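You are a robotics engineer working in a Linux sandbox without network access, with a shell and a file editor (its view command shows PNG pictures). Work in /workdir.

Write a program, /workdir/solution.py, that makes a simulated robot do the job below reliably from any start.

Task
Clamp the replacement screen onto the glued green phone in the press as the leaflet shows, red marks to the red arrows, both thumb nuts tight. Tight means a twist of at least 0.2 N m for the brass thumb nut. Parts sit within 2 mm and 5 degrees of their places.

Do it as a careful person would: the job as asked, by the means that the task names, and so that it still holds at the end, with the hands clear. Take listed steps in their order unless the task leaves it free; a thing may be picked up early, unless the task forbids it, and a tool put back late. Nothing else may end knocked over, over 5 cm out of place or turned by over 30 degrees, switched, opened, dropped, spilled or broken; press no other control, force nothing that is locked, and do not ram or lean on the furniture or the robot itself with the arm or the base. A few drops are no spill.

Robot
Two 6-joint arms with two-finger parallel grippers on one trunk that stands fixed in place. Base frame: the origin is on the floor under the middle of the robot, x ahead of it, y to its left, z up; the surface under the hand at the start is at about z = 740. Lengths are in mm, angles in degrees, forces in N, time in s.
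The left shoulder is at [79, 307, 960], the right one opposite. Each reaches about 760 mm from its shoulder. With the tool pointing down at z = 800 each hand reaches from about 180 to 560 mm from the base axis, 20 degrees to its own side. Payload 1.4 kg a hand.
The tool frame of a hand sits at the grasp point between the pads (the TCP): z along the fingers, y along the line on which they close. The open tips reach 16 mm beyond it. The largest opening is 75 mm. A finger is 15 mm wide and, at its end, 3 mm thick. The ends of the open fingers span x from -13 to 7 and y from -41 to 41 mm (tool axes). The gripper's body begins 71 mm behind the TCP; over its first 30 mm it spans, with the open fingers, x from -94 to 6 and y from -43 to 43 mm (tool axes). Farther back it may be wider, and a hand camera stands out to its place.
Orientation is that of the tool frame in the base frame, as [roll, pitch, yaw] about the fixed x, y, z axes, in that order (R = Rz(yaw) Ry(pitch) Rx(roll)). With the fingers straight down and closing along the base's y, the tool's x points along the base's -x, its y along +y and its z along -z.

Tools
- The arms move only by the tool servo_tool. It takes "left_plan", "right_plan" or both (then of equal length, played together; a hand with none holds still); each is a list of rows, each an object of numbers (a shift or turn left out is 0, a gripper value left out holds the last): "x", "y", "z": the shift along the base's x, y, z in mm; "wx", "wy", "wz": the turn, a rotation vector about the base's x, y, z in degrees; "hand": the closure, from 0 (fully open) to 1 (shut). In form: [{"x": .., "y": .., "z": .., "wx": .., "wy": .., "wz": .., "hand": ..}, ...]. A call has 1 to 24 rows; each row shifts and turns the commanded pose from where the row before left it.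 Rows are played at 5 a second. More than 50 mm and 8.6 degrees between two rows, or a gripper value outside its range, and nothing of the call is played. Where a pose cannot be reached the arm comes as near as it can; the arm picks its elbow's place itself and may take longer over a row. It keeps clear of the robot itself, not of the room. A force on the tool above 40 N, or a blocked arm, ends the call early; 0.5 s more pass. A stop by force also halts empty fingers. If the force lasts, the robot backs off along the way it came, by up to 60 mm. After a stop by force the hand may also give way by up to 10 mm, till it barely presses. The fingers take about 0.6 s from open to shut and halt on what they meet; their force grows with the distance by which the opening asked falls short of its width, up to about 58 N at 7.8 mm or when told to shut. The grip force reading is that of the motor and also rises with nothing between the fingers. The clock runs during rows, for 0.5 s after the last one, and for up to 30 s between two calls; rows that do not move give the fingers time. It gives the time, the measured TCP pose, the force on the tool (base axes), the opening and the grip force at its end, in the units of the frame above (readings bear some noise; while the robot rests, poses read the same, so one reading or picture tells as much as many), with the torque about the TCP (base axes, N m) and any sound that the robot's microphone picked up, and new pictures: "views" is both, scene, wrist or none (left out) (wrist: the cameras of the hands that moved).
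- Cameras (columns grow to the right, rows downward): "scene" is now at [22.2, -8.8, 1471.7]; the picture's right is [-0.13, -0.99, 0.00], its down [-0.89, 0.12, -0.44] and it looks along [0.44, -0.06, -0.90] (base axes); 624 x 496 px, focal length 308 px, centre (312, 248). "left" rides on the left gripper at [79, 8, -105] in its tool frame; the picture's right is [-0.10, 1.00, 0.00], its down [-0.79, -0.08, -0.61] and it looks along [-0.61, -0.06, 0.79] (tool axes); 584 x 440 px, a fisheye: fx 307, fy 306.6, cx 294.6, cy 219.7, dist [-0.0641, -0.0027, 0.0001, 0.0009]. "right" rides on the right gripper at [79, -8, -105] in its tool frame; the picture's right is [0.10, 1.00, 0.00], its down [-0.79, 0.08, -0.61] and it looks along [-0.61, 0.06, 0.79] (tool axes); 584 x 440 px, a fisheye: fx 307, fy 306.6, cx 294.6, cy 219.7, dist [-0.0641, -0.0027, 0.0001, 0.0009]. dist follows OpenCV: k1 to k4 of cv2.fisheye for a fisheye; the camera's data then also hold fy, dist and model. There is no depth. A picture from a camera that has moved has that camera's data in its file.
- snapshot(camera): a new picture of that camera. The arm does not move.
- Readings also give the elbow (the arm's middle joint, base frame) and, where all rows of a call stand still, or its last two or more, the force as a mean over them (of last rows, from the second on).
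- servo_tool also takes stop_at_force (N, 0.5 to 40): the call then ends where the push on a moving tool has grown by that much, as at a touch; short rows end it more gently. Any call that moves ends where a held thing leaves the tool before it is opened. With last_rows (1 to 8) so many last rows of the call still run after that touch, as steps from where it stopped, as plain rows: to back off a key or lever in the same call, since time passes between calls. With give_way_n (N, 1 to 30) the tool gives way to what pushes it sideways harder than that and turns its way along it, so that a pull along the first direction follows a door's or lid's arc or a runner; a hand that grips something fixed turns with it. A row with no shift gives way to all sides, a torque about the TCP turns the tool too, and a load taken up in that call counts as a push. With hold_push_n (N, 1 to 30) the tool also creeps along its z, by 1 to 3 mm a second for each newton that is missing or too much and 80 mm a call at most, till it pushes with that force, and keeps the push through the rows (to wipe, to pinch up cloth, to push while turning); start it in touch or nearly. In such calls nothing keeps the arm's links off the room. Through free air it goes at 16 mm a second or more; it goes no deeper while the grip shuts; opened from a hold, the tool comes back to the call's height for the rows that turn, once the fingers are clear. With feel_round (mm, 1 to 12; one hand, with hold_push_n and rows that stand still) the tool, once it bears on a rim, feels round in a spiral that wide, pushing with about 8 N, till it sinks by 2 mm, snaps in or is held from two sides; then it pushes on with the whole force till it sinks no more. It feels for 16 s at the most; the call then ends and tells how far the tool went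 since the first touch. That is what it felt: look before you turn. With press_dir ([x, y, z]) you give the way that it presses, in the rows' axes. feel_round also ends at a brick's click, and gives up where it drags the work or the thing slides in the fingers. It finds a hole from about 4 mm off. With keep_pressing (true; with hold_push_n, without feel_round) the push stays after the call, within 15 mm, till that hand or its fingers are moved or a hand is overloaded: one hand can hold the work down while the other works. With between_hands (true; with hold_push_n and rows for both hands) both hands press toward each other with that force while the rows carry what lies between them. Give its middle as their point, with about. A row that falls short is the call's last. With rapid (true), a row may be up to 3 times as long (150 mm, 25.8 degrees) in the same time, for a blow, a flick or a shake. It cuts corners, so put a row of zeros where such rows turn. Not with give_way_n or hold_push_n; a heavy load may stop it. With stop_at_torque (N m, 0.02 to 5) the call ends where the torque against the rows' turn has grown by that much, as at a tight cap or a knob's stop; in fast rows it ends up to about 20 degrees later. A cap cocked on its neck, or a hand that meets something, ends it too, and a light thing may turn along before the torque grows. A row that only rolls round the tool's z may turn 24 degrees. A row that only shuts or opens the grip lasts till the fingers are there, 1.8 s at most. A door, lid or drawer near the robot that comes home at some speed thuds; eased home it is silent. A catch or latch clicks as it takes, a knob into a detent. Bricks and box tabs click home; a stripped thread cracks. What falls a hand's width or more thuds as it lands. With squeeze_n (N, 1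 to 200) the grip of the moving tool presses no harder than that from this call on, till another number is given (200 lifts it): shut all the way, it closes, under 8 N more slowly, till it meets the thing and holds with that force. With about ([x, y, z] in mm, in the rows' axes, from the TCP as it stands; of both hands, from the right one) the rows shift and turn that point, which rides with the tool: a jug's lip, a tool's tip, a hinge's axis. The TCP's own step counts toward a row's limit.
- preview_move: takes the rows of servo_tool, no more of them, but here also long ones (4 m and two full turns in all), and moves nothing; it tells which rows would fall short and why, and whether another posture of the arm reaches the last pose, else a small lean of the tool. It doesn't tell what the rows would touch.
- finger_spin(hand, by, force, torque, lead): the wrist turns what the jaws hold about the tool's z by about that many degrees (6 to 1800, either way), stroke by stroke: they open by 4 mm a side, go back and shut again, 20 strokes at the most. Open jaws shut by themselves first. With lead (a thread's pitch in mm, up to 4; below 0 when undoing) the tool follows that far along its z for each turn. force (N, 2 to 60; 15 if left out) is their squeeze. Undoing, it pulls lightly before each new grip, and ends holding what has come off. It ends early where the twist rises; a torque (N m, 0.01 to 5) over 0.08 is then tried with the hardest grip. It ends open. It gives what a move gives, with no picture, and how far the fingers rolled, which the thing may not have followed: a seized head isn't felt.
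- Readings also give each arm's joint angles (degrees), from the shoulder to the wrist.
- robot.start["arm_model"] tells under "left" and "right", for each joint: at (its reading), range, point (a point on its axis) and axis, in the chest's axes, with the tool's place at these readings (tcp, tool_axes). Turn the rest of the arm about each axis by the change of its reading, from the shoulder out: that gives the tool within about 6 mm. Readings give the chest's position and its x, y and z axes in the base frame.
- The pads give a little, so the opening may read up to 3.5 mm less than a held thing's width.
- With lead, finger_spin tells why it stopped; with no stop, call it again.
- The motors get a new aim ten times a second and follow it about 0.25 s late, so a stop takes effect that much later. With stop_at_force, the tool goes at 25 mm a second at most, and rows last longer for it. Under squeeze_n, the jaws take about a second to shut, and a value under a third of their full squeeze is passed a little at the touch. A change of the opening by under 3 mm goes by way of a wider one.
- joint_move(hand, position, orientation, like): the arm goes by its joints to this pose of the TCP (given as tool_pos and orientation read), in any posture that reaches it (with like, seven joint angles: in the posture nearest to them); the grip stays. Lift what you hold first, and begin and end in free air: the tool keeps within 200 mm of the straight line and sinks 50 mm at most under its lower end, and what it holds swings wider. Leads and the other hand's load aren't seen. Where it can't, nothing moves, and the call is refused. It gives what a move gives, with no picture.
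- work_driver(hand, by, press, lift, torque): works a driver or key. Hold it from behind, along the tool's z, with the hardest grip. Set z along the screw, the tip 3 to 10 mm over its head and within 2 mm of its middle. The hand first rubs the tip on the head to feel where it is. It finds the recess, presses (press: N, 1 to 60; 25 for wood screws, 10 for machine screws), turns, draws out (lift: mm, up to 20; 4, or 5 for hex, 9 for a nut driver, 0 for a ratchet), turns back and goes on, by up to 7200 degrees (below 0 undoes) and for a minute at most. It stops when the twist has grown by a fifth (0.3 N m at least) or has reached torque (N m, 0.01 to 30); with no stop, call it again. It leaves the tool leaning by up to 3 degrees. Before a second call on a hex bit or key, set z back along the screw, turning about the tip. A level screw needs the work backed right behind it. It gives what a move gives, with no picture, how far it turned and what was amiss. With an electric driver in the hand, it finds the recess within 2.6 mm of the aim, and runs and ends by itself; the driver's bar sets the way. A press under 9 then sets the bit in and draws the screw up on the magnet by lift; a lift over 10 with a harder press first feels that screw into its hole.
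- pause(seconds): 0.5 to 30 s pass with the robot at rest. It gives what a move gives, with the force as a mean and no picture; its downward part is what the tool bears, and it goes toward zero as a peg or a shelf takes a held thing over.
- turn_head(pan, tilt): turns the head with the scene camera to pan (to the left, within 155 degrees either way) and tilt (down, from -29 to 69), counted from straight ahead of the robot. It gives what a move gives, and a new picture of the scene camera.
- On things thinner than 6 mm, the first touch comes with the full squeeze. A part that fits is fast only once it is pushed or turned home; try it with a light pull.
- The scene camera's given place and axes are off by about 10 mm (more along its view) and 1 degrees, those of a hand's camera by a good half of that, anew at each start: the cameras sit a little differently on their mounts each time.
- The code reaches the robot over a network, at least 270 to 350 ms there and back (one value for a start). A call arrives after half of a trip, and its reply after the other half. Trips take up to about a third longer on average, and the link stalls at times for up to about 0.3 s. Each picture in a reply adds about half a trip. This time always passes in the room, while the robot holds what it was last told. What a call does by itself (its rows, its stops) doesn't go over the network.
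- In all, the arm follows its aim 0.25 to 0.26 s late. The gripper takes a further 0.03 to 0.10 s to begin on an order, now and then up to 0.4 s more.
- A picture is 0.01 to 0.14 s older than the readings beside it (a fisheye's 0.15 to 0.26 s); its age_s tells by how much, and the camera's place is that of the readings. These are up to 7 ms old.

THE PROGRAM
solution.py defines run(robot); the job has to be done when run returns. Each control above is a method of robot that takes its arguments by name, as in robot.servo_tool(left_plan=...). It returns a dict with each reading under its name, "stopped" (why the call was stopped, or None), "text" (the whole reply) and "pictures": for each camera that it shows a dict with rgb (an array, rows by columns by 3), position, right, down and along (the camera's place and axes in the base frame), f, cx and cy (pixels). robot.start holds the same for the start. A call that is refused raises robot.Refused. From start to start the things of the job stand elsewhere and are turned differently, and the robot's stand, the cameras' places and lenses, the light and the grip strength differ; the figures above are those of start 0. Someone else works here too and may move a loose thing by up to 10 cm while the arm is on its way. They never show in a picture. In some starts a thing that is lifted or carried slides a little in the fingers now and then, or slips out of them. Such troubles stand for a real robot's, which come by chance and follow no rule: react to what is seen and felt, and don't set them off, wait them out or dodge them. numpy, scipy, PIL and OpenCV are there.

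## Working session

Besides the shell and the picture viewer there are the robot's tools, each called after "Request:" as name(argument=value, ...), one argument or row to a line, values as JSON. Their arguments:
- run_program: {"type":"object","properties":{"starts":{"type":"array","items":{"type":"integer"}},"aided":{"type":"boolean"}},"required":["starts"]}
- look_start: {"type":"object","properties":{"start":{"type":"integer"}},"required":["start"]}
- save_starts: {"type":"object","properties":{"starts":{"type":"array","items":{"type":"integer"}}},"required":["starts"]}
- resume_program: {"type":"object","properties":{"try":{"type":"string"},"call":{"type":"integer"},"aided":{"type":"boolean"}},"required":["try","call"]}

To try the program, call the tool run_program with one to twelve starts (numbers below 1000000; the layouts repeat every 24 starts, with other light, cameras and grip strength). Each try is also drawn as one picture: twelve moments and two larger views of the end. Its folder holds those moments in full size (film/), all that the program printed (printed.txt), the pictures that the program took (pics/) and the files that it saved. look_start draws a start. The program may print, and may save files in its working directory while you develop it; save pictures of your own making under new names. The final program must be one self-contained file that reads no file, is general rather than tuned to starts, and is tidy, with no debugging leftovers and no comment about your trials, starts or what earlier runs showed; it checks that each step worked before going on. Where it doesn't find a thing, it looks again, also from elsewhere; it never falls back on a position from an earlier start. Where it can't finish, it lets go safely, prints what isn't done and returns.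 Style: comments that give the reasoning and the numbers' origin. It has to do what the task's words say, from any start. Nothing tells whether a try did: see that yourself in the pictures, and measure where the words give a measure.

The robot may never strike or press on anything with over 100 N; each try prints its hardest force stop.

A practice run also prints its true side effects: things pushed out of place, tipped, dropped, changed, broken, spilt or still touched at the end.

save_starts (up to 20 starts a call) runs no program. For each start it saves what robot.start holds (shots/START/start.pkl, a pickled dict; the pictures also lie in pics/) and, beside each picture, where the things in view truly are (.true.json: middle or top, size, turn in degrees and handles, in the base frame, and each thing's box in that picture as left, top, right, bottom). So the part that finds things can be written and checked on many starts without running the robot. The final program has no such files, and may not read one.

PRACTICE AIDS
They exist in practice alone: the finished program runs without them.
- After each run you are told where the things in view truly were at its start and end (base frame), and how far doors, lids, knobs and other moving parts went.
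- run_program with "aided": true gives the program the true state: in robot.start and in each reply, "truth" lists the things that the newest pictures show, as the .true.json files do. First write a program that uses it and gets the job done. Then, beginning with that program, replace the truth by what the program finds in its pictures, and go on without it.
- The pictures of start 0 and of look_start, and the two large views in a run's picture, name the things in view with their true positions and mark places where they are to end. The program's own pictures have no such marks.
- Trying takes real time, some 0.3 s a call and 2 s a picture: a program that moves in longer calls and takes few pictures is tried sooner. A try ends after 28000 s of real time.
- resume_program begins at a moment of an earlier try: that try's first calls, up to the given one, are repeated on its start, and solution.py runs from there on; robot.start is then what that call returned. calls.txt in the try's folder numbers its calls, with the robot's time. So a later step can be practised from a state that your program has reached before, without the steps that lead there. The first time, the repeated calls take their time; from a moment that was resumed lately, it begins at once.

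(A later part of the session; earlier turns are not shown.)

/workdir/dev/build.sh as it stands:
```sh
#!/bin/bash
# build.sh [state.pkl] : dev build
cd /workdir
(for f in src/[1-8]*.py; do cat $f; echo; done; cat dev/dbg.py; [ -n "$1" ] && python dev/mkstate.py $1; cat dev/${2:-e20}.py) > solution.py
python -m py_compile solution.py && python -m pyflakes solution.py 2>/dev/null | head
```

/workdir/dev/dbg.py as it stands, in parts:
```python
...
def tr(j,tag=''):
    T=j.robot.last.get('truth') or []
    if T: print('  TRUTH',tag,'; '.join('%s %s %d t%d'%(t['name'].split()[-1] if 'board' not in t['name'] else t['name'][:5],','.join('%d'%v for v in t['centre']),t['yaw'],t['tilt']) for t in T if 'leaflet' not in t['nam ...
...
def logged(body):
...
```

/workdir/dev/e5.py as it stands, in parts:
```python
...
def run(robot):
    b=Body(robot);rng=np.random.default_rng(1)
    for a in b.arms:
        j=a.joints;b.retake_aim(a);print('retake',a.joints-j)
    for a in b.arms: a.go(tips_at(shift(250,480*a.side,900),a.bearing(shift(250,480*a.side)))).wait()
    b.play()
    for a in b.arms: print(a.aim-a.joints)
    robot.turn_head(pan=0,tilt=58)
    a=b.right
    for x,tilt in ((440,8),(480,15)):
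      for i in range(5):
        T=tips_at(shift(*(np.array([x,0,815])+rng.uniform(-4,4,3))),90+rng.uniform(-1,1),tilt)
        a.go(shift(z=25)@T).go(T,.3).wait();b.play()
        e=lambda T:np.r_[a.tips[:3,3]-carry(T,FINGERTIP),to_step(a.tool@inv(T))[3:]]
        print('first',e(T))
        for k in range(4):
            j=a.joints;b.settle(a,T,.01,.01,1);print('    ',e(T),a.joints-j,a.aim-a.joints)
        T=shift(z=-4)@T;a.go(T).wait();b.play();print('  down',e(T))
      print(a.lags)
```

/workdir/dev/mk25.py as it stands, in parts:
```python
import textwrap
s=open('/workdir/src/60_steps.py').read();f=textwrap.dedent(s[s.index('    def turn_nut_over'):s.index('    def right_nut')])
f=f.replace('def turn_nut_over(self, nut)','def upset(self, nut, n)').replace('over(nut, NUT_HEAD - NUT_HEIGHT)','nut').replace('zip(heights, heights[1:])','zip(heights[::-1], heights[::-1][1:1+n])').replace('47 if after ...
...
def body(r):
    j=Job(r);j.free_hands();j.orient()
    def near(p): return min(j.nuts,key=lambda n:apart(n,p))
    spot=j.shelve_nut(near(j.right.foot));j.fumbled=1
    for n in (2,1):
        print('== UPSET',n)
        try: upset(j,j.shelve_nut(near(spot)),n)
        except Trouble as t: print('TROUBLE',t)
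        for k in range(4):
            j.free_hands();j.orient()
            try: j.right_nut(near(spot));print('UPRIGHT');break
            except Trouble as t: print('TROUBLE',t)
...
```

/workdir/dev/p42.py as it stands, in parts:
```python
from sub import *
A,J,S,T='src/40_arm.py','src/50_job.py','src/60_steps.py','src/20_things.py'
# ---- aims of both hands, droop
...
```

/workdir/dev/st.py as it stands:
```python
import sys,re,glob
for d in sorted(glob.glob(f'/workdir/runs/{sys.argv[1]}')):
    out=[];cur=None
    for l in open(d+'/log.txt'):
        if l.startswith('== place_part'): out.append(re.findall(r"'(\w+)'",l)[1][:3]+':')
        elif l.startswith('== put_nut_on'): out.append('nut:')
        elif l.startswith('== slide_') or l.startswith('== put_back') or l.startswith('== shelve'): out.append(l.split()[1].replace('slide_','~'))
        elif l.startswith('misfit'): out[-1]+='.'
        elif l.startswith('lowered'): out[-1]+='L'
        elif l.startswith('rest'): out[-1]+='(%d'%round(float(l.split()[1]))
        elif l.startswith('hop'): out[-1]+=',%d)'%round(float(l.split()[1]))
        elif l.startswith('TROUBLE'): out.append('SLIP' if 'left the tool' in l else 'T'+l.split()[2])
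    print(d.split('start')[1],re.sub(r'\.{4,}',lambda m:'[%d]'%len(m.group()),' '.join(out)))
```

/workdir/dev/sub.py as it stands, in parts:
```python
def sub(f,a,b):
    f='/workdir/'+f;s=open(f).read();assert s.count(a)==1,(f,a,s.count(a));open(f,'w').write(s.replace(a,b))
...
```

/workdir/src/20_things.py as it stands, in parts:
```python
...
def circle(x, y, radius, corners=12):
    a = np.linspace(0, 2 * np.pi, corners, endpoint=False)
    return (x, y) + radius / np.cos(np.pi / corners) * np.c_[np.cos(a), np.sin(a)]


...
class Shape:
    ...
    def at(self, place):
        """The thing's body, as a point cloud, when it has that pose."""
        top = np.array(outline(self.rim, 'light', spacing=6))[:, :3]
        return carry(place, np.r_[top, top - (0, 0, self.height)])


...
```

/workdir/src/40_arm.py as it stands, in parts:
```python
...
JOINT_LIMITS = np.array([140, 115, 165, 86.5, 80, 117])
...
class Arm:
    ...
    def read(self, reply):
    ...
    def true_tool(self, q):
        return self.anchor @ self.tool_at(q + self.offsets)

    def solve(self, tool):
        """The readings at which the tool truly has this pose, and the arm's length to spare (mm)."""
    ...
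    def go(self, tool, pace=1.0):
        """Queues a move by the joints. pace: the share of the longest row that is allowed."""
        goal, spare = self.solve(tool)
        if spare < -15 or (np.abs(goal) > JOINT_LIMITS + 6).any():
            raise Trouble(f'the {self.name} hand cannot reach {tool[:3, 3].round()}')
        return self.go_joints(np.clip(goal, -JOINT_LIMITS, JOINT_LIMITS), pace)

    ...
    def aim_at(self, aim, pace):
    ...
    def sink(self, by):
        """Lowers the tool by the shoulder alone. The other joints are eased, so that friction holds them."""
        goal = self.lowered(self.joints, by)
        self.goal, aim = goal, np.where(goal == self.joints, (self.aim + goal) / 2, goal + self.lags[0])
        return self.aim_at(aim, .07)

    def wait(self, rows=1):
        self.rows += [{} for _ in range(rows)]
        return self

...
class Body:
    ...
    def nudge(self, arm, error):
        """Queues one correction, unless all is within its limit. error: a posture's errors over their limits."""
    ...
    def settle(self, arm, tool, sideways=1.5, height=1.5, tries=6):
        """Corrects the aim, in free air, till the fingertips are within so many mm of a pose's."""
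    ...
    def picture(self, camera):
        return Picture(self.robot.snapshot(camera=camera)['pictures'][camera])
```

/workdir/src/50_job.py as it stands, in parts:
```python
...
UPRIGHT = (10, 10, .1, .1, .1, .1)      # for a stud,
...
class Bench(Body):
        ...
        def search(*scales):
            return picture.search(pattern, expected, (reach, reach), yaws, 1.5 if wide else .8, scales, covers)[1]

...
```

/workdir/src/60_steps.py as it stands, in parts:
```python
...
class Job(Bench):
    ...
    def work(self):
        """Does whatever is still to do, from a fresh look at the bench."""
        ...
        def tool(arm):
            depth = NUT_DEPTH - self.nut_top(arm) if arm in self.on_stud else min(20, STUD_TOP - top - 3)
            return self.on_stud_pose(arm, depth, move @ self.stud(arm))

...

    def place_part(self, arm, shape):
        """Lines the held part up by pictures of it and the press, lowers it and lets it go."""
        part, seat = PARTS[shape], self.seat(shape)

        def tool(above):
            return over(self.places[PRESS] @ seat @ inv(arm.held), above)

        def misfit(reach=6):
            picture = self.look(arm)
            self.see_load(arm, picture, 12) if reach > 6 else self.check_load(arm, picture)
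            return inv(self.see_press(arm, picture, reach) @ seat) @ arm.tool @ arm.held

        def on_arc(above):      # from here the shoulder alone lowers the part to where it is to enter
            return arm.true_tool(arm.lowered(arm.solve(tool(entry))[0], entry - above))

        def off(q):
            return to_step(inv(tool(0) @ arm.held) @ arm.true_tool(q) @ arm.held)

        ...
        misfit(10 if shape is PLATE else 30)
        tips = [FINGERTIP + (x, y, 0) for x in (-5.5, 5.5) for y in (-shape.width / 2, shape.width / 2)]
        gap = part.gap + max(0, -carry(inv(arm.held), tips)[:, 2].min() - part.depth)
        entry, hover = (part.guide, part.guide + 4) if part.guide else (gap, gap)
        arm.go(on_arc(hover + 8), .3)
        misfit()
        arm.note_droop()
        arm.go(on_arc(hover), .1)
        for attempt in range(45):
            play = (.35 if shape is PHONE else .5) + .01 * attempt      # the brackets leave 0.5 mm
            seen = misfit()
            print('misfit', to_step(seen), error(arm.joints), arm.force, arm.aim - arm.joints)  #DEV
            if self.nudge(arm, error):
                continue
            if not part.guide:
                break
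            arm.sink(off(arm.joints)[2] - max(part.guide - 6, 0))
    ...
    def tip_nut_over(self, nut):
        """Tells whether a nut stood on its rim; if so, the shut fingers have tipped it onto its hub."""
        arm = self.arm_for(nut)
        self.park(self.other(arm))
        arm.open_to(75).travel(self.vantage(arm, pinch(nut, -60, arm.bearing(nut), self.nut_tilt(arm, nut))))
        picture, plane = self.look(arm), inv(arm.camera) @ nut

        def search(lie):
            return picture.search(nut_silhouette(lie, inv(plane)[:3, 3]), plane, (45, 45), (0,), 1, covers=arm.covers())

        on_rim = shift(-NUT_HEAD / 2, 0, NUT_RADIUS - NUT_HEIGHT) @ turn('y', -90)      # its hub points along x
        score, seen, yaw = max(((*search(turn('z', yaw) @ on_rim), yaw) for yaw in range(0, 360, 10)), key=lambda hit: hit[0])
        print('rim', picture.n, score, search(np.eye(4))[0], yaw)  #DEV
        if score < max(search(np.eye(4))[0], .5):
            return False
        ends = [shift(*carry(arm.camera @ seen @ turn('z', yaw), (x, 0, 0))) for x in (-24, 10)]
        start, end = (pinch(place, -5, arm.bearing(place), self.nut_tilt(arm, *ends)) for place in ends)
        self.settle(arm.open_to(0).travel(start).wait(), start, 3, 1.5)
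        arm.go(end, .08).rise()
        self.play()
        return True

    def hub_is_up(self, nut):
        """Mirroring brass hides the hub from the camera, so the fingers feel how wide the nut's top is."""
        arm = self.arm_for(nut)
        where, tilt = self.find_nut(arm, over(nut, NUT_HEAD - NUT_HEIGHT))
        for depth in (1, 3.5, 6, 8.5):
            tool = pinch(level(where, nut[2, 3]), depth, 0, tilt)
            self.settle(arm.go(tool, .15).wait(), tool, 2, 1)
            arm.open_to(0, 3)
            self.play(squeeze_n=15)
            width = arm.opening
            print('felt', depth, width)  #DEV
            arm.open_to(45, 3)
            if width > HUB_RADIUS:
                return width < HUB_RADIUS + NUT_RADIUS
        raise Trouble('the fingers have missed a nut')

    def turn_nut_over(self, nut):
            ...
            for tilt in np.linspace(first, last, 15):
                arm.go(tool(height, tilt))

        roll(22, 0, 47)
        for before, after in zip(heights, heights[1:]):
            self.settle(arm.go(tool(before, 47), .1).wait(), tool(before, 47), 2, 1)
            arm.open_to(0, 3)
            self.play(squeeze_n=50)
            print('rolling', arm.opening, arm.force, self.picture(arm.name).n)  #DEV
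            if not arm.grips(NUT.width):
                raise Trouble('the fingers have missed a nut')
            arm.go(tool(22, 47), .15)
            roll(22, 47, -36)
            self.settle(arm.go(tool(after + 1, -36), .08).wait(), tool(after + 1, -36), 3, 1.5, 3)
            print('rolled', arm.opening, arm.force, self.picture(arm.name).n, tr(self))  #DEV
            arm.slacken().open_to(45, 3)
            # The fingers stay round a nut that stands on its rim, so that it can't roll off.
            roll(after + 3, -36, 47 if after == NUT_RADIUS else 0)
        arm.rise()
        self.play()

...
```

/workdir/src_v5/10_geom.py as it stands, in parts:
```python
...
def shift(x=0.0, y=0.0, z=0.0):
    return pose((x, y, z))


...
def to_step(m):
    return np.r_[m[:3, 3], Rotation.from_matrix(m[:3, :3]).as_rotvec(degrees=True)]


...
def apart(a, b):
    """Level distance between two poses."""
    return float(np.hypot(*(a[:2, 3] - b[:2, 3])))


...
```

```bash
cd /workdir && cat > dev/nl.sh <<'E'
#!/bin/bash
for d in /workdir/runs/$1; do echo "--- $d"; grep -E "^(== UPSET|TROUBLE|UPRIGHT|rim|felt|roll)|TRUTH ( |survey)|!call|settle in [5-9]" $d/log.txt | sed -E 's/(phone|screen|pad|plate|base|grey|black|carton) [^;]*;? ?//g; s/([0-9]\.[0-9]{2})[0-9]{3,}/\1/g; s/  */ /g' | cut -c1-150; done
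E
chmod +x dev/nl.sh; dev/nl.sh '040_start[18]*'
```

```text
--- /workdir/runs/040_start1
 TRUTH survey nut 399,-197,747 -81 t0; nut 382,-411,747 89 t0; 
== UPSET 2
rolling 25.3 [-1.3 1.3 0.6] 26
 settle in 5 calls, to call 31 [ 1.22 -2.4 4.49 -1.65 -0.42 1.06]
 TRUTH nut 399,-197,747 -81 t0; nut 497,-393,759 152 t85; 
rolled 25.3 [2.4 0.5 4.1] 32 None
rolling 24.3 [-0.4 0.8 0.8] 36
 settle in 5 calls, to call 41 [-0.31 -1.82 7.65 -1.42 -0.27 1.4 ]
 TRUTH nut 399,-197,747 -81 t0; nut 495,-393,763 -128 t174; 
rolled 24.2 [3.3 2.6 7.3] 42 None
 TRUTH survey nut 399,-197,747 -81 t0; nut 495,-393,753 -127 t180; 
rim 51 0.89 0.98 170
felt 1 11.6
rolling 25.6 [0.8 1.3 1.1] 69
 settle in 5 calls, to call 74 [ 0.02 -2.82 4.32 -1.04 -0.12 0.64]
 TRUTH nut 399,-197,747 -81 t0; nut 494,-399,760 -173 t96; 
rolled 25.2 [1.4 1.4 3.1] 75 None
rolling 25.4 [ 1.5 -0.9 0.9] 80
 TRUTH nut 399,-197,747 -81 t0; nut 492,-400,757 89 t7; 
rolled 25.4 [-2.1 -0.3 0.1] 83 None
TROUBLE a nut had to be turned over
 TRUTH survey nut 399,-197,747 -81 t0; nut 492,-399,753 88 t0; 
rim 91 0.87 0.98 180
felt 1 26.1
UPRIGHT
== UPSET 1
 settle in 5 calls, to call 110 [-0.79 1.04 -0.88 0.23 0.17 -0.12]
rolling 25.5 [-2.7 1.9 0.4] 112
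 settle in 5 calls, to call 117 [-1.06 -2.15 2.86 -1.66 0.08 0.88]
 TRUTH nut 399,-197,747 -81 t0; nut 489,-408,759 150 t85; 
rolled 25.5 [1. 1.6 3.6] 118 None
 TRUTH survey nut 399,-197,747 -81 t0; nut 489,-409,760 167 t90; 
rim 128 0.92 0.59 250
 settle in 6 calls, to call 134 [-0.82 -0.61 -0.16 -0.53 0.59 0.11]
TROUBLE a nut had to be tipped off its rim
 TRUTH survey nut 399,-197,747 -81 t0; nut 485,-427,753 93 t0; 
rim 142 0.85 0.98 350
felt 1 25.9
UPRIGHT
--- /workdir/runs/040_start12
 TRUTH survey nut 651,-134,747 48 t0; nut 391,-109,747 -13 t0; 
--- /workdir/runs/040_start14
 TRUTH survey nut 347,-83,747 46 t0; nut 340,-234,747 178 t0; 
== UPSET 2
 settle in 5 calls, to call 26 [ 0.54 -0.16 -0.62 0.23 -0.09 -0.08]
rolling 25.7 [-1.1 2.2 0.4] 28
 settle in 5 calls, to call 33 [ 0.86 -1.76 2.93 -0.8 -0.33 0.64]
 TRUTH nut 347,-83,747 46 t0; nut 446,-384,759 165 t83; 
rolled 25.7 [2.5 1.1 4.1] 34 None
rolling 26.0 [-0.5 0.7 1.5] 39
 settle in 5 calls, to call 44 [-0.91 -2.65 4.16 -1.13 -0. 0.79]
 TRUTH nut 347,-83,747 46 t0; nut 444,-382,755 -178 t174; 
rolled 25.9 [1.6 2.5 4.8] 45 None
 TRUTH survey nut 347,-83,747 46 t0; nut 446,-384,753 -177 t180; 
rim 53 0.88 0.98 180
felt 1 12.0
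rolling 25.9 [-0.8 2.7 -0.1] 69
 settle in 5 calls, to call 74 [ 1.07 -2.28 2.16 -0.37 -0.29 0.17]
 TRUTH nut 347,-83,747 46 t0; nut 447,-382,760 168 t97; 
rolled 25.9 [1.4 0.2 4.1] 75 None
rolling 25.5 [-1.6 1.7 1.2] 80
 settle in 5 calls, to call 85 [-1.07 -2.95 4.2 -1.38 -0.14 0.78]
 TRUTH nut 347,-83,747 46 t0; nut 443,-387,754 152 t6; 
rolled 25.5 [0.7 0.1 3. ] 86 None
TROUBLE a nut had to be turned over
 TRUTH survey nut 347,-83,747 46 t0; nut 444,-387,753 152 t0; 
rim 94 0.85 0.98 180
felt 1 26.0
UPRIGHT
== UPSET 1
rolling 25.6 [-0.5 -0.7 0.3] 110
 settle in 5 calls, to call 115 [-0.34 -2.54 3.54 -0.84 -0.06 0.86]
 TRUTH nut 347,-83,747 46 t0; nut 443,-390,759 167 t83; 
rolled 25.6 [0.7 0.7 4.8] 116 None
 TRUTH survey nut 347,-83,747 46 t0; nut 443,-389,760 169 t90; 
rim 124 0.92 0.59 260
TROUBLE a nut had to be tipped off its rim
 TRUTH survey nut 347,-83,747 46 t0; nut 440,-406,753 153 t0; 
rim 135 0.84 0.98 170
felt 1 26.2
UPRIGHT
--- /workdir/runs/040_start8
 TRUTH survey nut 335,-89,747 -75 t0; nut 632,-384,747 -91 t0; 
 settle in 6 calls, to call 21 [-0.65 0.33 2.17 0.01 0.02 -0.09]
== UPSET 2
rolling 25.6 [0.1 1.7 0.7] 32
 settle in 5 calls, to call 37 [ 0.85 -0.92 2.96 -0.06 -0.26 0.27]
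 TRUTH nut 404,-508,765 164 t84; nut 632,-384,747 -91 t0; 
rolled 25.6 [ 1.1 -1.2 5.3] 38 None
rolling 25.4 [-0.9 2.2 -0.1] 42
 settle in 5 calls, to call 47 [ 0.02 -1.5 10.24 0.07 -0.23 0.27]
 TRUTH nut 405,-505,762 42 t173; nut 632,-384,747 -91 t0; 
rolled 25.4 [ 0.8 0. 14.1] 48 None
 TRUTH survey nut 406,-505,753 43 t180; nut 632,-384,747 -91 t0; 
rim 57 0.89 0.97 340
felt 1 25.9
UPRIGHT
== UPSET 1
rolling 25.4 [-0.2 1.7 0.6] 81
 settle in 5 calls, to call 86 [ 0.54 -0.1 1.96 0.56 -0.13 -0.17]
 TRUTH nut 401,-513,761 -9 t97; nut 632,-384,747 -91 t0; 
rolled 25.4 [ 0.1 -0.4 2.8] 87 None
 TRUTH survey nut 402,-512,760 -32 t90; nut 632,-384,747 -91 t0; 
rim 95 0.92 0.56 50
TROUBLE a nut had to be tipped off its rim
 TRUTH survey nut 412,-496,753 -108 t0; nut 632,-384,747 -91 t0; 
rim 104 0.85 0.98 150
 settle in 7 calls, to call 115 [-2.46 1.46 1.07 0.32 0.61 0.19]
felt 1 26.2
UPRIGHT
```

```bash
cd /workdir && cat > dev/p43.py <<'E'
from sub import *
A,J,S,T='src/40_arm.py','src/50_job.py','src/60_steps.py','src/20_things.py'
sub(S,'for depth in (1, 3.5, 6, 8.5):','for depth in np.arange(-5, 10, 2.5):       # from well above, as heights are some mm off')
sub(S,'self.settle(arm.go(tool(after + 1, -36), .08).wait(), tool(after + 1, -36), 3, 1.5, 3)','self.settle(arm.go(tool(after + 2, -36), .08).wait(), tool(after + 2, -36), 4, 2.5, 1)')
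sub(S,'score < max(search(np.eye(4))[0], .5)','score < max(search(np.eye(4))[0] + .1, .5)')
sub(S,"            print('rolling', arm.opening, arm.force, self.picture(arm.name).n)  #DEV\n","")
sub(S,"print('rolled', arm.opening, arm.force, self.picture(arm.name).n, tr(self))","print('rolled', arm.opening, arm.force)")
sub('dev/st.py',"l.startswith('== shelve'):","l.startswith(('== shelve','== hub_is','== turn_nut')):")
E
cd dev && python3 p43.py && cd .. && dev/build.sh
```

```text
(no output)
```

Request:
run_program(
  starts=[1,2,3,8,9,12,41,38,13,15,16,18],
  aided=true,
)

```text
start 1: the program ran to its end; ended at 1134 s after 562 calls; force stops 0; side effects: none; picture: runs/041_start1/film.png
truly, at the start (base frame, mm): glued green phone middle [486.0, 288.0, 757.0], turned -70.0 degrees; replacement screen middle [576.0, 322.0, 754.0], turned -70.0 degrees; yellow rubber pad middle [572.0, -336.0, 756.0], turned -100.0 degrees; blue pressure plate middle [659.0, -350.0, 757.0], turned -100.0 degrees; brass thumb nut middle [399.0, -197.0, 747.0], turned -81.0 degrees; brass thumb nut middle [382.0, -411.0, 747.0], turned 89.0 degrees; screen press base middle [565.0, -20.0, 765.0], turned -90.0 degrees; grey screen board middle [529.0, 304.0, 746.0], turned -70.0 degrees; black press board middle [576.0, -336.0, 747.0], turned -100.0 degrees
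truly, at the end (base frame, mm): glued green phone middle [552.0, -20.0, 758.0], turned -91.0 degrees; replacement screen middle [552.0, -20.0, 760.0], turned -91.0 degrees; yellow rubber pad middle [552.0, -20.0, 764.0], turned -90.0 degrees; blue pressure plate middle [551.0, -21.0, 771.0], turned -91.0 degrees; brass thumb nut middle [553.0, 58.0, 783.0], turned -106.0 degrees; brass thumb nut middle [551.0, -98.0, 783.0], turned 82.0 degrees; grey screen board middle [529.0, 304.0, 746.0], turned -70.0 degrees; black press board middle [556.0, -339.0, 747.0], turned -101.0 degrees
ok
['a move ended early (stopped in row 13 (right hand): the held thing left the tool; the commanded pose is now the measured one)'] ['The screen is clamped onto the phone and both nuts are tight.\n', 'END 1133.6 calls 562\n']

start 2: the program ran to its end; ended at 1278 s after 540 calls; force stops 0; side effects: none; picture: runs/041_start2/film.png
truly, at the start (base frame, mm): glued green phone middle [450.0, 147.0, 757.0], turned -79.0 degrees; replacement screen middle [544.0, 165.0, 754.0], turned -79.0 degrees; yellow rubber pad middle [399.0, -442.0, 756.0], turned -101.0 degrees; blue pressure plate middle [485.0, -459.0, 757.0], turned -101.0 degrees; brass thumb nut middle [369.0, -33.0, 747.0], turned 141.0 degrees; brass thumb nut middle [585.0, -456.0, 747.0], turned -159.0 degrees; screen press base middle [465.0, -120.0, 765.0], turned -90.0 degrees; black press board middle [403.0, -443.0, 747.0], turned -101.0 degrees; grey screen board middle [495.0, 155.0, 746.0], turned -79.0 degrees
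truly, at the end (base frame, mm): glued green phone middle [457.0, -118.0, 758.0], turned -91.0 degrees; replacement screen middle [457.0, -118.0, 760.0], turned -91.0 degrees; yellow rubber pad middle [458.0, -118.0, 764.0], turned -91.0 degrees; blue pressure plate middle [457.0, -118.0, 771.0], turned -91.0 degrees; brass thumb nut middle [457.0, -197.0, 783.0], turned 75.0 degrees; brass thumb nut middle [458.0, -41.0, 783.0], turned -144.0 degrees; black press board middle [403.0, -443.0, 747.0], turned -101.0 degrees; grey screen board middle [495.0, 155.0, 746.0], turned -79.0 degrees; screen press base middle [457.0, -119.0, 765.0], turned -91.0 degrees
ok
['a move ended early (stopped in row 9 (right hand): the held thing left the tool; the commanded pose is now the measured one)', 'a move ended early (out of reach)'] ['The screen is clamped onto the phone and both nuts are tight.\n', 'END 1277.8 calls 540\n']

start 3: the program ran to its end; ended at 1267 s after 579 calls; force stops 0; side effects: none; picture: runs/041_start3/film.png
truly, at the start (base frame, mm): glued green phone middle [517.0, 293.0, 757.0], turned -72.0 degrees; replacement screen middle [608.0, 323.0, 754.0], turned -72.0 degrees; yellow rubber pad middle [504.0, -297.0, 756.0], turned -78.0 degrees; blue pressure plate middle [590.0, -279.0, 757.0], turned -78.0 degrees; brass thumb nut middle [327.0, 9.0, 747.0], turned 137.0 degrees; brass thumb nut middle [655.0, -24.0, 747.0], turned -43.0 degrees; black press board middle [508.0, -296.0, 747.0], turned -78.0 degrees; grey screen board middle [561.0, 307.0, 746.0], turned -72.0 degrees
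truly, at the end (base frame, mm): glued green phone middle [500.0, 19.0, 758.0], turned -92.0 degrees; replacement screen middle [500.0, 19.0, 760.0], turned -92.0 degrees; yellow rubber pad middle [499.0, 19.0, 764.0], turned -92.0 degrees; blue pressure plate middle [500.0, 19.0, 771.0], turned -92.0 degrees; brass thumb nut middle [498.0, -59.0, 783.0], turned 63.0 degrees; brass thumb nut middle [503.0, 97.0, 783.0], turned -71.0 degrees; black press board middle [488.0, -298.0, 747.0], turned -77.0 degrees; grey screen board middle [553.0, 310.0, 746.0], turned -71.0 degrees
ok
[] ['The screen is clamped onto the phone and both nuts are tight.\n', 'END 1266.1 calls 579\n']

start 8: the program ran to its end; ended at 1471 s after 766 calls; force stops 0; side effects: none; picture: runs/041_start8/film.png
truly, at the start (base frame, mm): glued green phone middle [461.0, 229.0, 757.0], turned -125.0 degrees; replacement screen middle [539.0, 173.0, 754.0], turned -125.0 degrees; yellow rubber pad middle [450.0, -442.0, 756.0], turned -82.0 degrees; blue pressure plate middle [538.0, -430.0, 757.0], turned -82.0 degrees; brass thumb nut middle [335.0, -89.0, 747.0], turned -75.0 degrees; brass thumb nut middle [632.0, -384.0, 747.0], turned -91.0 degrees; black press board middle [454.0, -441.0, 747.0], turned -82.0 degrees; grey screen board middle [498.0, 202.0, 746.0], turned -125.0 degrees
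truly, at the end (base frame, mm): glued green phone middle [501.0, -104.0, 758.0], turned -88.0 degrees; replacement screen middle [501.0, -103.0, 760.0], turned -88.0 degrees; yellow rubber pad middle [501.0, -103.0, 764.0], turned -88.0 degrees; blue pressure plate middle [501.0, -104.0, 771.0], turned -87.0 degrees; brass thumb nut middle [505.0, -181.0, 783.0], turned -136.0 degrees; brass thumb nut middle [497.0, -25.0, 783.0], turned -86.0 degrees; black press board middle [454.0, -441.0, 747.0], turned -82.0 degrees; grey screen board middle [498.0, 202.0, 746.0], turned -125.0 degrees
ok
['the phone could not be lined up', 'the phone could not be lined up', 'a move ended early (stopped in row 20 (left hand): the held thing left the tool; the commanded pose is now the measured one)', 'a move ended early (stopped in row 13 (right hand): the held thing left the tool; the commanded pose is now the measured one)'] ['The screen is clamped onto the phone and both nuts are tight.\n', 'END 1470.3 calls 766\n']

start 9: the program ran to its end; ended at 541 s after 286 calls; force stops 0; side effects: none; picture: runs/041_start9/film.png
truly, at the start (base frame, mm): glued green phone middle [501.0, 179.0, 757.0], turned -68.0 degrees; replacement screen middle [590.0, 214.0, 754.0], turned -68.0 degrees; yellow rubber pad middle [570.0, -375.0, 756.0], turned -97.0 degrees; blue pressure plate middle [657.0, -385.0, 757.0], turned -97.0 degrees; brass thumb nut middle [459.0, -157.0, 747.0], turned 43.0 degrees; brass thumb nut middle [529.0, -462.0, 753.0], turned -40.0 degrees; grey screen board middle [544.0, 196.0, 746.0], turned -68.0 degrees; black press board middle [574.0, -376.0, 747.0], turned -97.0 degrees
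truly, at the end (base frame, mm): glued green phone middle [438.0, -44.0, 758.0], turned -89.0 degrees; replacement screen middle [587.0, -353.0, 754.0], turned -97.0 degrees; yellow rubber pad middle [438.0, -44.0, 762.0], turned -89.0 degrees; blue pressure plate middle [657.0, -385.0, 757.0], turned -97.0 degrees; brass thumb nut middle [494.0, -431.0, 753.0], turned 6.0 degrees; brass thumb nut middle [530.0, -462.0, 753.0], turned -40.0 degrees; black press board middle [574.0, -376.0, 747.0], turned -97.0 degrees; grey screen board middle [544.0, 196.0, 746.0], turned -68.0 degrees
ok
['the pad has not settled in its place', 'the fingers have missed the rib of the black board', 'the fingers have missed the rib of the black board', 'the fingers have missed the rib of the black board', 'a move ended early (out of reach)', 'the fingers have missed the rib of the black board'] ['Not done: the plate is not in the press; the left stud has no nut; the right stud has no nut; the nuts are not tight.\n', 'END 540.6 calls 286\n']

start 12: the program ran to its end; ended at 1348 s after 672 calls; force stops 0; side effects: none; picture: runs/041_start12/film.png
truly, at the start (base frame, mm): glued green phone middle [513.0, 319.0, 757.0], turned -125.0 degrees; replacement screen middle [591.0, 263.0, 754.0], turned -125.0 degrees; yellow rubber pad middle [450.0, -256.0, 756.0], turned -89.0 degrees; blue pressure plate middle [538.0, -254.0, 757.0], turned -89.0 degrees; brass thumb nut middle [651.0, -134.0, 747.0], turned 48.0 degrees; brass thumb nut middle [391.0, -109.0, 747.0], turned -13.0 degrees; screen press base middle [515.0, 30.0, 765.0], turned -90.0 degrees; grey screen board middle [550.0, 292.0, 746.0], turned -125.0 degrees; black press board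 middle [454.0, -256.0, 747.0], turned -89.0 degrees
truly, at the end (base frame, mm): glued green phone middle [499.0, 14.0, 758.0], turned -91.0 degrees; replacement screen middle [500.0, 13.0, 760.0], turned -91.0 degrees; yellow rubber pad middle [500.0, 14.0, 764.0], turned -91.0 degrees; blue pressure plate middle [499.0, 14.0, 771.0], turned -91.0 degrees; brass thumb nut middle [501.0, 91.0, 783.0], turned 22.0 degrees; brass thumb nut middle [498.0, -64.0, 783.0], turned -71.0 degrees; black press board middle [454.0, -256.0, 747.0], turned -89.0 degrees; grey screen board middle [519.0, 296.0, 746.0], turned -125.0 degrees
ok
['the fingers shut to 0 mm, not on the screen', 'the stud is not where it was expected'] ['The screen is clamped onto the phone and both nuts are tight.\n', 'END 1347.8 calls 672\n']

start 41: the program ran to its end; ended at 1201 s after 590 calls; force stops 0; side effects: none; picture: runs/041_start41/film.png
truly, at the start (base frame, mm): glued green phone middle [486.0, 142.0, 757.0], turned -72.0 degrees; replacement screen middle [577.0, 172.0, 754.0], turned -72.0 degrees; yellow rubber pad middle [449.0, -444.0, 756.0], turned -95.0 degrees; blue pressure plate middle [537.0, -452.0, 757.0], turned -95.0 degrees; brass thumb nut middle [613.0, -158.0, 747.0], turned 8.0 degrees; brass thumb nut middle [342.0, -368.0, 753.0], turned -157.0 degrees; screen press base middle [515.0, -120.0, 765.0], turned -90.0 degrees; grey screen board middle [529.0, 157.0, 746.0], turned -72.0 degrees; black press board middle [453.0, -445.0, 747.0], turned -95.0 degrees
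truly, at the end (base frame, mm): glued green phone middle [493.0, -114.0, 758.0], turned -88.0 degrees; replacement screen middle [493.0, -114.0, 760.0], turned -88.0 degrees; yellow rubber pad middle [493.0, -113.0, 764.0], turned -88.0 degrees; blue pressure plate middle [493.0, -114.0, 771.0], turned -88.0 degrees; brass thumb nut middle [491.0, -36.0, 783.0], turned -14.0 degrees; brass thumb nut middle [495.0, -192.0, 783.0], turned -162.0 degrees; black press board middle [453.0, -445.0, 747.0], turned -95.0 degrees; grey screen board middle [513.0, 162.0, 746.0], turned -72.0 degrees
ok
['the phone could not be lined up'] ['The screen is clamped onto the phone and both nuts are tight.\n', 'END 1200.5 calls 590\n']

start 38: the program ran to its end; ended at 1248 s after 603 calls; force stops 0; side effects: none; picture: runs/041_start38/film.png
truly, at the start (base frame, mm): glued green phone middle [444.0, 286.0, 757.0], turned -110.0 degrees; replacement screen middle [534.0, 252.0, 754.0], turned -110.0 degrees; yellow rubber pad middle [525.0, -329.0, 756.0], turned -99.0 degrees; blue pressure plate middle [612.0, -343.0, 757.0], turned -99.0 degrees; brass thumb nut middle [347.0, -83.0, 747.0], turned 46.0 degrees; brass thumb nut middle [340.0, -234.0, 747.0], turned 178.0 degrees; grey screen board middle [487.0, 270.0, 746.0], turned -110.0 degrees; black press board middle [529.0, -329.0, 747.0], turned -99.0 degrees
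truly, at the end (base frame, mm): glued green phone middle [494.0, -15.0, 758.0], turned -90.0 degrees; replacement screen middle [494.0, -15.0, 760.0], turned -90.0 degrees; yellow rubber pad middle [494.0, -14.0, 764.0], turned -90.0 degrees; blue pressure plate middle [494.0, -15.0, 771.0], turned -90.0 degrees; brass thumb nut middle [494.0, -93.0, 783.0], turned -9.0 degrees; brass thumb nut middle [494.0, 63.0, 783.0], turned 170.0 degrees; black press board middle [511.0, -325.0, 747.0], turned -99.0 degrees; grey screen board middle [487.0, 270.0, 746.0], turned -110.0 degrees
ok
['a move ended early (stopped in row 2 (left hand): the held thing left the tool; the commanded pose is now the measured one)', 'a move ended early (stopped in row 11 (right hand): the held thing left the tool; the commanded pose is now the measured one)', 'the stud is not where it was expected'] ['The screen is clamped onto the phone and both nuts are tight.\n', 'END 1247.3 calls 603\n']

start 13: the program ran to its end; ended at 2535 s after 1249 calls; force stops 0; side effects: none; picture: runs/041_start13/film.png
truly, at the start (base frame, mm): glued green phone middle [476.0, 348.0, 757.0], turned -80.0 degrees; replacement screen middle [570.0, 364.0, 754.0], turned -80.0 degrees; yellow rubber pad middle [445.0, -248.0, 756.0], turned -81.0 degrees; blue pressure plate middle [531.0, -234.0, 757.0], turned -81.0 degrees; brass thumb nut middle [544.0, -58.0, 747.0], turned -108.0 degrees; brass thumb nut middle [342.0, -53.0, 747.0], turned 155.0 degrees; screen press base middle [515.0, 80.0, 765.0], turned -90.0 degrees; black press board middle [448.0, -247.0, 747.0], turned -81.0 degrees; grey screen board middle [521.0, 355.0, 746.0], turned -80.0 degrees
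truly, at the end (base frame, mm): glued green phone middle [506.0, 61.0, 758.0], turned -88.0 degrees; replacement screen middle [507.0, 61.0, 760.0], turned -88.0 degrees; yellow rubber pad middle [506.0, 61.0, 764.0], turned -88.0 degrees; blue pressure plate middle [507.0, 60.0, 771.0], turned -88.0 degrees; brass thumb nut middle [503.0, 138.0, 783.0], turned -147.0 degrees; brass thumb nut middle [509.0, -17.0, 783.0], turned 88.0 degrees; grey screen board middle [523.0, 355.0, 746.0], turned -80.0 degrees; black press board middle [449.0, -247.0, 747.0], turned -81.0 degrees
ok
['the nut is not where it was expected', 'the phone could not be lined up', 'the phone could not be lined up', 'the phone could not be lined up', 'the fingers shut to 0 mm, not on the screen', 'the screen is not where it was expected', 'the stud is not where it was expected', 'the stud is not where it was expected', 'the nuts do not stay tight'] ['The screen is clamped onto the phone and both nuts are tight.\n', 'END 2534.2 calls 1249\n']

start 15: the program ran to its end; ended at 1054 s after 475 calls; force stops 0; side effects: none; picture: runs/041_start15/film.png
truly, at the start (base frame, mm): glued green phone middle [416.0, 218.0, 757.0], turned -106.0 degrees; replacement screen middle [509.0, 193.0, 754.0], turned -106.0 degrees; yellow rubber pad middle [548.0, -384.0, 756.0], turned -91.0 degrees; blue pressure plate middle [636.0, -385.0, 757.0], turned -91.0 degrees; brass thumb nut middle [358.0, -401.0, 747.0], turned 26.0 degrees; brass thumb nut middle [506.0, -236.0, 747.0], turned 19.0 degrees; grey screen board middle [461.0, 206.0, 746.0], turned -106.0 degrees; screen press base middle [515.0, -70.0, 765.0], turned -90.0 degrees; black press board middle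 [552.0, -384.0, 747.0], turned -91.0 degrees
truly, at the end (base frame, mm): glued green phone middle [497.0, -55.0, 758.0], turned -90.0 degrees; replacement screen middle [497.0, -55.0, 760.0], turned -90.0 degrees; yellow rubber pad middle [496.0, -54.0, 764.0], turned -89.0 degrees; blue pressure plate middle [497.0, -56.0, 771.0], turned -90.0 degrees; brass thumb nut middle [496.0, 23.0, 783.0], turned 42.0 degrees; brass thumb nut middle [498.0, -133.0, 783.0], turned -13.0 degrees; black press board middle [530.0, -380.0, 747.0], turned -90.0 degrees; grey screen board middle [461.0, 206.0, 746.0], turned -106.0 degrees
ok
['the plate is not where it was expected'] ['The screen is clamped onto the phone and both nuts are tight.\n', 'END 1053.0 calls 475\n']

start 16: the program ran to its end; ended at 1586 s after 837 calls; force stops 0; side effects: none; picture: runs/041_start16/film.png
truly, at the start (base frame, mm): glued green phone middle [492.0, 300.0, 757.0], turned -102.0 degrees; replacement screen middle [586.0, 281.0, 754.0], turned -102.0 degrees; yellow rubber pad middle [480.0, -279.0, 756.0], turned -94.0 degrees; blue pressure plate middle [567.0, -285.0, 757.0], turned -94.0 degrees; brass thumb nut middle [610.0, -110.0, 747.0], turned 39.0 degrees; brass thumb nut middle [370.0, -231.0, 753.0], turned -138.0 degrees; black press board middle [484.0, -279.0, 747.0], turned -94.0 degrees; screen press base middle [515.0, -20.0, 765.0], turned -90.0 degrees; grey screen board middle [537.0, 291.0, 746.0], turned -102.0 degrees
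truly, at the end (base frame, mm): glued green phone middle [499.0, -9.0, 758.0], turned -89.0 degrees; replacement screen middle [499.0, -9.0, 760.0], turned -89.0 degrees; yellow rubber pad middle [499.0, -9.0, 764.0], turned -90.0 degrees; blue pressure plate middle [499.0, -10.0, 771.0], turned -90.0 degrees; brass thumb nut middle [498.0, 69.0, 783.0], turned 12.0 degrees; brass thumb nut middle [499.0, -87.0, 783.0], turned -167.0 degrees; black press board middle [484.0, -279.0, 747.0], turned -94.0 degrees; grey screen board middle [535.0, 293.0, 746.0], turned -101.0 degrees
ok
['the phone could not be lined up', 'the phone could not be lined up'] ['The screen is clamped onto the phone and both nuts are tight.\n', 'END 1585.1 calls 837\n']

start 18: the program ran to its end; ended at 903 s after 568 calls; force stops 0; side effects: none; picture: runs/041_start18/film.png
truly, at the start (base frame, mm): glued green phone middle [478.0, 251.0, 757.0], turned -58.0 degrees; replacement screen middle [559.0, 303.0, 754.0], turned -58.0 degrees; yellow rubber pad middle [526.0, -327.0, 756.0], turned -113.0 degrees; blue pressure plate middle [606.0, -362.0, 757.0], turned -113.0 degrees; brass thumb nut middle [424.0, -95.0, 747.0], turned 79.0 degrees; brass thumb nut middle [459.0, -404.0, 753.0], turned 148.0 degrees; screen press base middle [515.0, -20.0, 765.0], turned -90.0 degrees; grey screen board middle [517.0, 276.0, 746.0], turned -58.0 degrees; black press board middle [529.0, -329.0, 747.0], turned -113.0 degrees
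truly, at the end (base frame, mm): glued green phone middle [472.0, 252.0, 757.0], turned -58.0 degrees; replacement screen middle [559.0, 303.0, 754.0], turned -58.0 degrees; yellow rubber pad middle [527.0, -321.0, 756.0], turned -115.0 degrees; blue pressure plate middle [607.0, -359.0, 757.0], turned -115.0 degrees; brass thumb nut middle [430.0, -344.0, 753.0], turned 38.0 degrees; brass thumb nut middle [458.0, -397.0, 753.0], turned 146.0 degrees; black press board middle [530.0, -323.0, 747.0], turned -115.0 degrees; grey screen board middle [517.0, 276.0, 746.0], turned -58.0 degrees
ok
['the phone could not be lined up', 'the phone could not be lined up', 'the phone could not be lined up', 'the phone could not be lined up'] ['Not done: the phone is not in the press; the screen is not in the press; the pad is not in the press; the plate is not in the press; the left stud has no nut; the right stud has no nut; the nuts are not tight.\n', 'END 902.3 calls 568\n']
```

```bash
cd /workdir; python3 dev/st.py '041*' | sed 's/shelve_nut/sh/g; s/\.\.\.L/3L/g'; grep -E "^(lowered|RESULT ph)" runs/041_start18/log.txt | sed 's/  */ /g; s/\[ /[/g; s/\] \([0-9]\.[0-9]\)[0-9]*/] \1/' | cut -c1-100 | head -14
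```

```text
1 ~press pho:[4]L scr:... pad: SLIP pad:[4] sh sh ~board pla:[7]L[5]L[8]L3L[4]L[4]L..L..L nut:(-1,9) nut:(-3,5)(1,1)(9,9) ~board ~press
12 ~press pho:[21]L[6]L3L[4]L..L T134 ~board put_back scr:[30] pad:. pla:[18]L nut: T334 nut: hub_is_up(10,10) nut: sh hub_is_up(-3,5)(10,10) ~press
13 sh T12 sh ~press pho:[5]L[5]L..L[5]L3L3L[5]L[4]L..L[8]L3L T180 pho:[4]L[5]L3L[4]L[6]L[8]L..L[4]L[7]L.. T310 pho:[8]L[6]L[8]L[9]L..L[4]L[6]L..L T440 pho:[16]L T512 put_back T541 scr:[10] pad:[10] pla:.L nut:(10,10) nut:(-3,4) T691 nut: hub_is_up(-3,5)(7,7) T752 nut: hub_is_up(-3,5)(0,5)(0,5)(0,9) T1150 ~press
15 ~press pho:[4]L3L[4]L scr:.. pad:[11] sh sh ~board T179 pla:3L nut:(-1,0)(0,0)(9,9) nut:(-3,4)(9,9) ~board ~press
16 ~press pho:[12]L[12]L[10]L..L.L[6]L.. T142 pho:[9]L[6]L[4]L..L..L[5]L..L[15] T268 pho:[15]L[11]L[6]L..L3L ~board scr:[17] pad:[5] pla:[10]L nut:(-1,1)(0,0)(0,0)(-1,9) nut: sh(-2,5)(0,4)(9,9) ~board ~press
18 sh ~press pho:[6]L[6]L[6]L[6]L..L[9]L..L3L[5]L T161 ~press pho:[4]L[8]L[5]L[6]L[4]L3L3L[6]L[6] T305 pho:[7]L[4]L[7]L[14]L[4]L[6]L3L T432 pho:[4]L[8]L[14]L3L[5]L3L[7]L. T561
2 sh SLIP ~press pho:[8]L scr:[4] pad:[4] pla:[9]L nut: hub_is_up(0,0)(0,-1)(0,0)(0,0)(0,14)(0,8) nut: sh hub_is_up(-2,0)(-1,1)(0,0)(9,9) ~press T513 ~press
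3 ~press pho:[9]L ~board scr:[10] pad:[7] ~board pla:.L nut:(1,0)(0,0)(0,-1)(0,0)(0,0)(5,9) nut: sh(-3,4)(0,5)(0,5)(0,5)(0,2)(0,5)(-1,10) ~board ~press
38 ~press pho:[4]L[15]L[9]L[6]L..L..L..L scr:. SLIP pad:.. sh SLIP sh ~board pla:[5]L nut: hub_is_up T282 nut: hub_is_up(9,9) nut: hub_is_up(-4,5)(10,10) ~board ~press
41 ~press pho:[6]L..L3L[5]L..L[6]L[13]L[4]L3L. T153 pho:[26]L3L ~board scr:... pad:[5] pla:3L nut:(-2,5)(0,0)(0,8) nut:(9,9) ~press
8 ~press pho:[5]L[5]L..L[7]L[9]L[5]L3L[7]L.. T150 pho:[18]L[4]L[8]L[8]L[5]L..L T278 pho: SLIP put_back pho:[30]L[4]L3L[4]L scr:.. pad:[4] pla: SLIP pla:3L nut:(10,10) nut:(9,9) ~press
9 sh ~press pho:[13]L[12]L put_back scr:.. pad:[5] T175 put_back pad:[6] ~board T230 ~board T247 ~board T264 T267 ~board T284
lowered [0.01 0.56 3.34 0.15 0.28 0.09] 3.7 [-1.2 1.2 0.6]
lowered [-0.64 -0.52 3.17 -0.2 -0.14 0.03] 3.4 [-2.8 0.2 0.6]
lowered [-0.86 -0.51 2.93 0.01 0.23 -0. ] 3.1 [-0.5 0.6 -0.4]
lowered [0.02 0.22 5.09 0.19 -0.2 0.04] 5.3 [1.1 0.1 0.4]
lowered [-0.39 -0.38 2.58 -0.33 0.08 -0.03] 2.8 [2.7 -1.7 -1.1]
lowered [0.19 0.31 5.24 0.09 -0.13 -0.18] 5.4 [0.6 0.6 0.9]
lowered [-0.4 0.56 2.99 0.17 0.08 -0. ] 3.1 [-0.9 0. 0.6]
lowered [0.01 -0.05 2.39 -0.2 -0.06 0.09] 2.5 [-3.4 2.9 1. ]
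lowered [-0.74 -0.29 2.55 0.15 0.46 0.07] 3.1 [-0.1 0.3 1.3]
lowered [0.21 -0.23 2.47 -0.01 -0.2 -0.38] 2.6 [0.7 -0.7 1.5]
lowered [-0.8 -0.36 3.04 -0.12 -0.06 0.11] 3.1 [-0.4 0.8 0. ]
lowered [-0.99 -1.02 3.06 -0.51 0.3 0.13] 3.6 [-0.8 0.2 1.6]
lowered [-0.58 -0.2 2.59 -0.03 0.17 0. ] 2.7 [-0.1 -0.6 1.7]
lowered [0.03 -0.18 2.44 -0.38 -0.08 0.11] 2.7 [-1.1 -0.1 -0.1]
```

```bash
cd /workdir && cat > dev/low.py <<'E'
import glob,re,numpy as np,sys,cv2
rows=[]
for f in sorted(sum([glob.glob(f'/workdir/runs/{a}/log.txt') for a in sys.argv[1:]],[])):
    cur=None
    for l in open(f):
        if l.startswith('== place_part'): cur=re.findall(r"'(\w+)'",l)[1]
        if l.startswith('lowered') and cur=='phone':
            b=re.findall(r'\[([^]]*)\]',l);rows.append([*map(float,b[0].split()),float(b[1].split()[2])])
R=np.array(rows);print(len(R))
im=np.full((400,1200,3),255,'u1')
for r in R:
    c=(0,160,0) if r[2]<1.6 else (0,160,255) if r[2]<2.3 else (0,0,255) if r[2]<3.7 else (200,200,200)
    cv2.circle(im,(int(200+r[0]*110),int(200-r[1]*110)),3,c,-1)
    cv2.circle(im,(int(600+r[5]*250),int(200-r[1]*110)),3,c,-1)
    cv2.circle(im,(int(900+r[6]*50),int(390-r[2]*60)),3,c,-1)
for x in (200,600,900): cv2.line(im,(x,0),(x,400),(0,0,0))
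cv2.line(im,(0,200),(800,200),(0,0,0));cv2.rectangle(im,(90,90),(310,310),(150,150,150))
for z in range(6): cv2.line(im,(820,390-z*60),(1200,390-z*60),(200,200,200))
cv2.imwrite('/workdir/view/a.png',im)
E
python3 dev/low.py '039*' '041*'
```

```text
155
```

View /workdir/view/a.png

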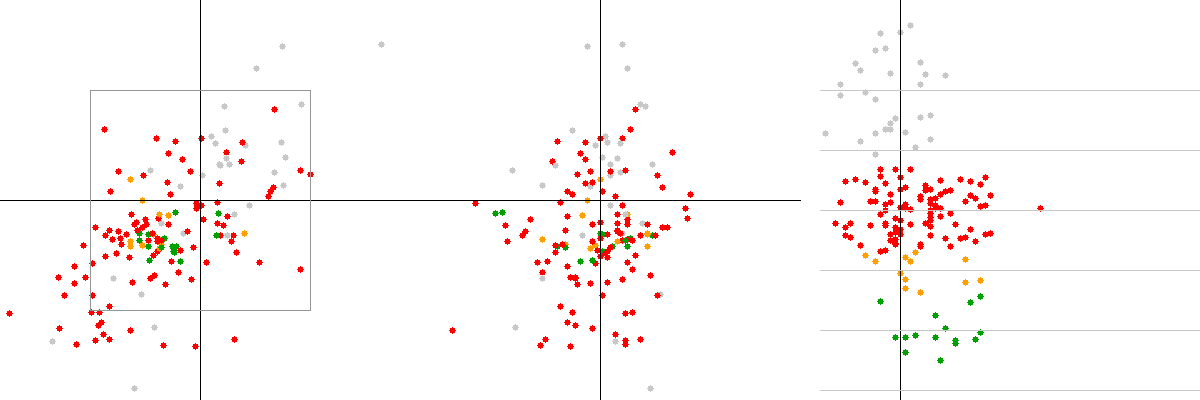

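```bash
cd /workdir && cat > dev/mk26.py <<'E'
import textwrap
s=open('/workdir/src/60_steps.py').read();f=textwrap.dedent(s[s.index('    def place_part'):s.index('        for attempt in range(45)')])
open('/workdir/dev/e26.py','w').write(f+'''
    rng=np.random.default_rng(1)
    for trial in range(7):
        play=.8
        for attempt in range(10):
            seen=misfit()
            if not self.nudge(arm,error): break
        arm.sink(off(arm.joints)[2]+(3 if trial%2 else 6))
        out='TRIAL %d'%trial
        for stage in (0,7,12,16):
            if stage:
                base=arm.true_tool(arm.aim);aim=arm.aim
                for k in np.r_[0:16]:
                    a=k*np.pi/6+trial;r=stage*min(1,(k+1)/3)
                    arm.aim_at(np.clip(arm.solve(shift(r*np.cos(a),r*np.sin(a))@base)[0],-JOINT_LIMITS,JOINT_LIMITS),1)
                arm.aim_at(aim,.1)
            a0=arm.anchor;seen=misfit();top=shape.at(seen)[:,2].max()
            out+=' | %d: %s %.1f F%.1f m%.1f'%(stage,to_step(seen)[[0,1,5]].round(1),top,arm.force[2],apart(a0,arm.anchor))
            if top<1.7: break
        print(out)
        arm.go(on_arc(hover + 3)).go(on_arc(hover), .05)
    raise ZeroDivisionError
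Job.place_part=place_part
def body(r):
    j=Job(r)
    for k in range(5):
        try: j.work()
        except Trouble as t: print('TROUBLE',t);j.setbacks+=1
        except ZeroDivisionError: return
run=logged(body)
''')
E
python3 dev/mk26.py && dev/build.sh "" e26
```

```text
(no output)
```

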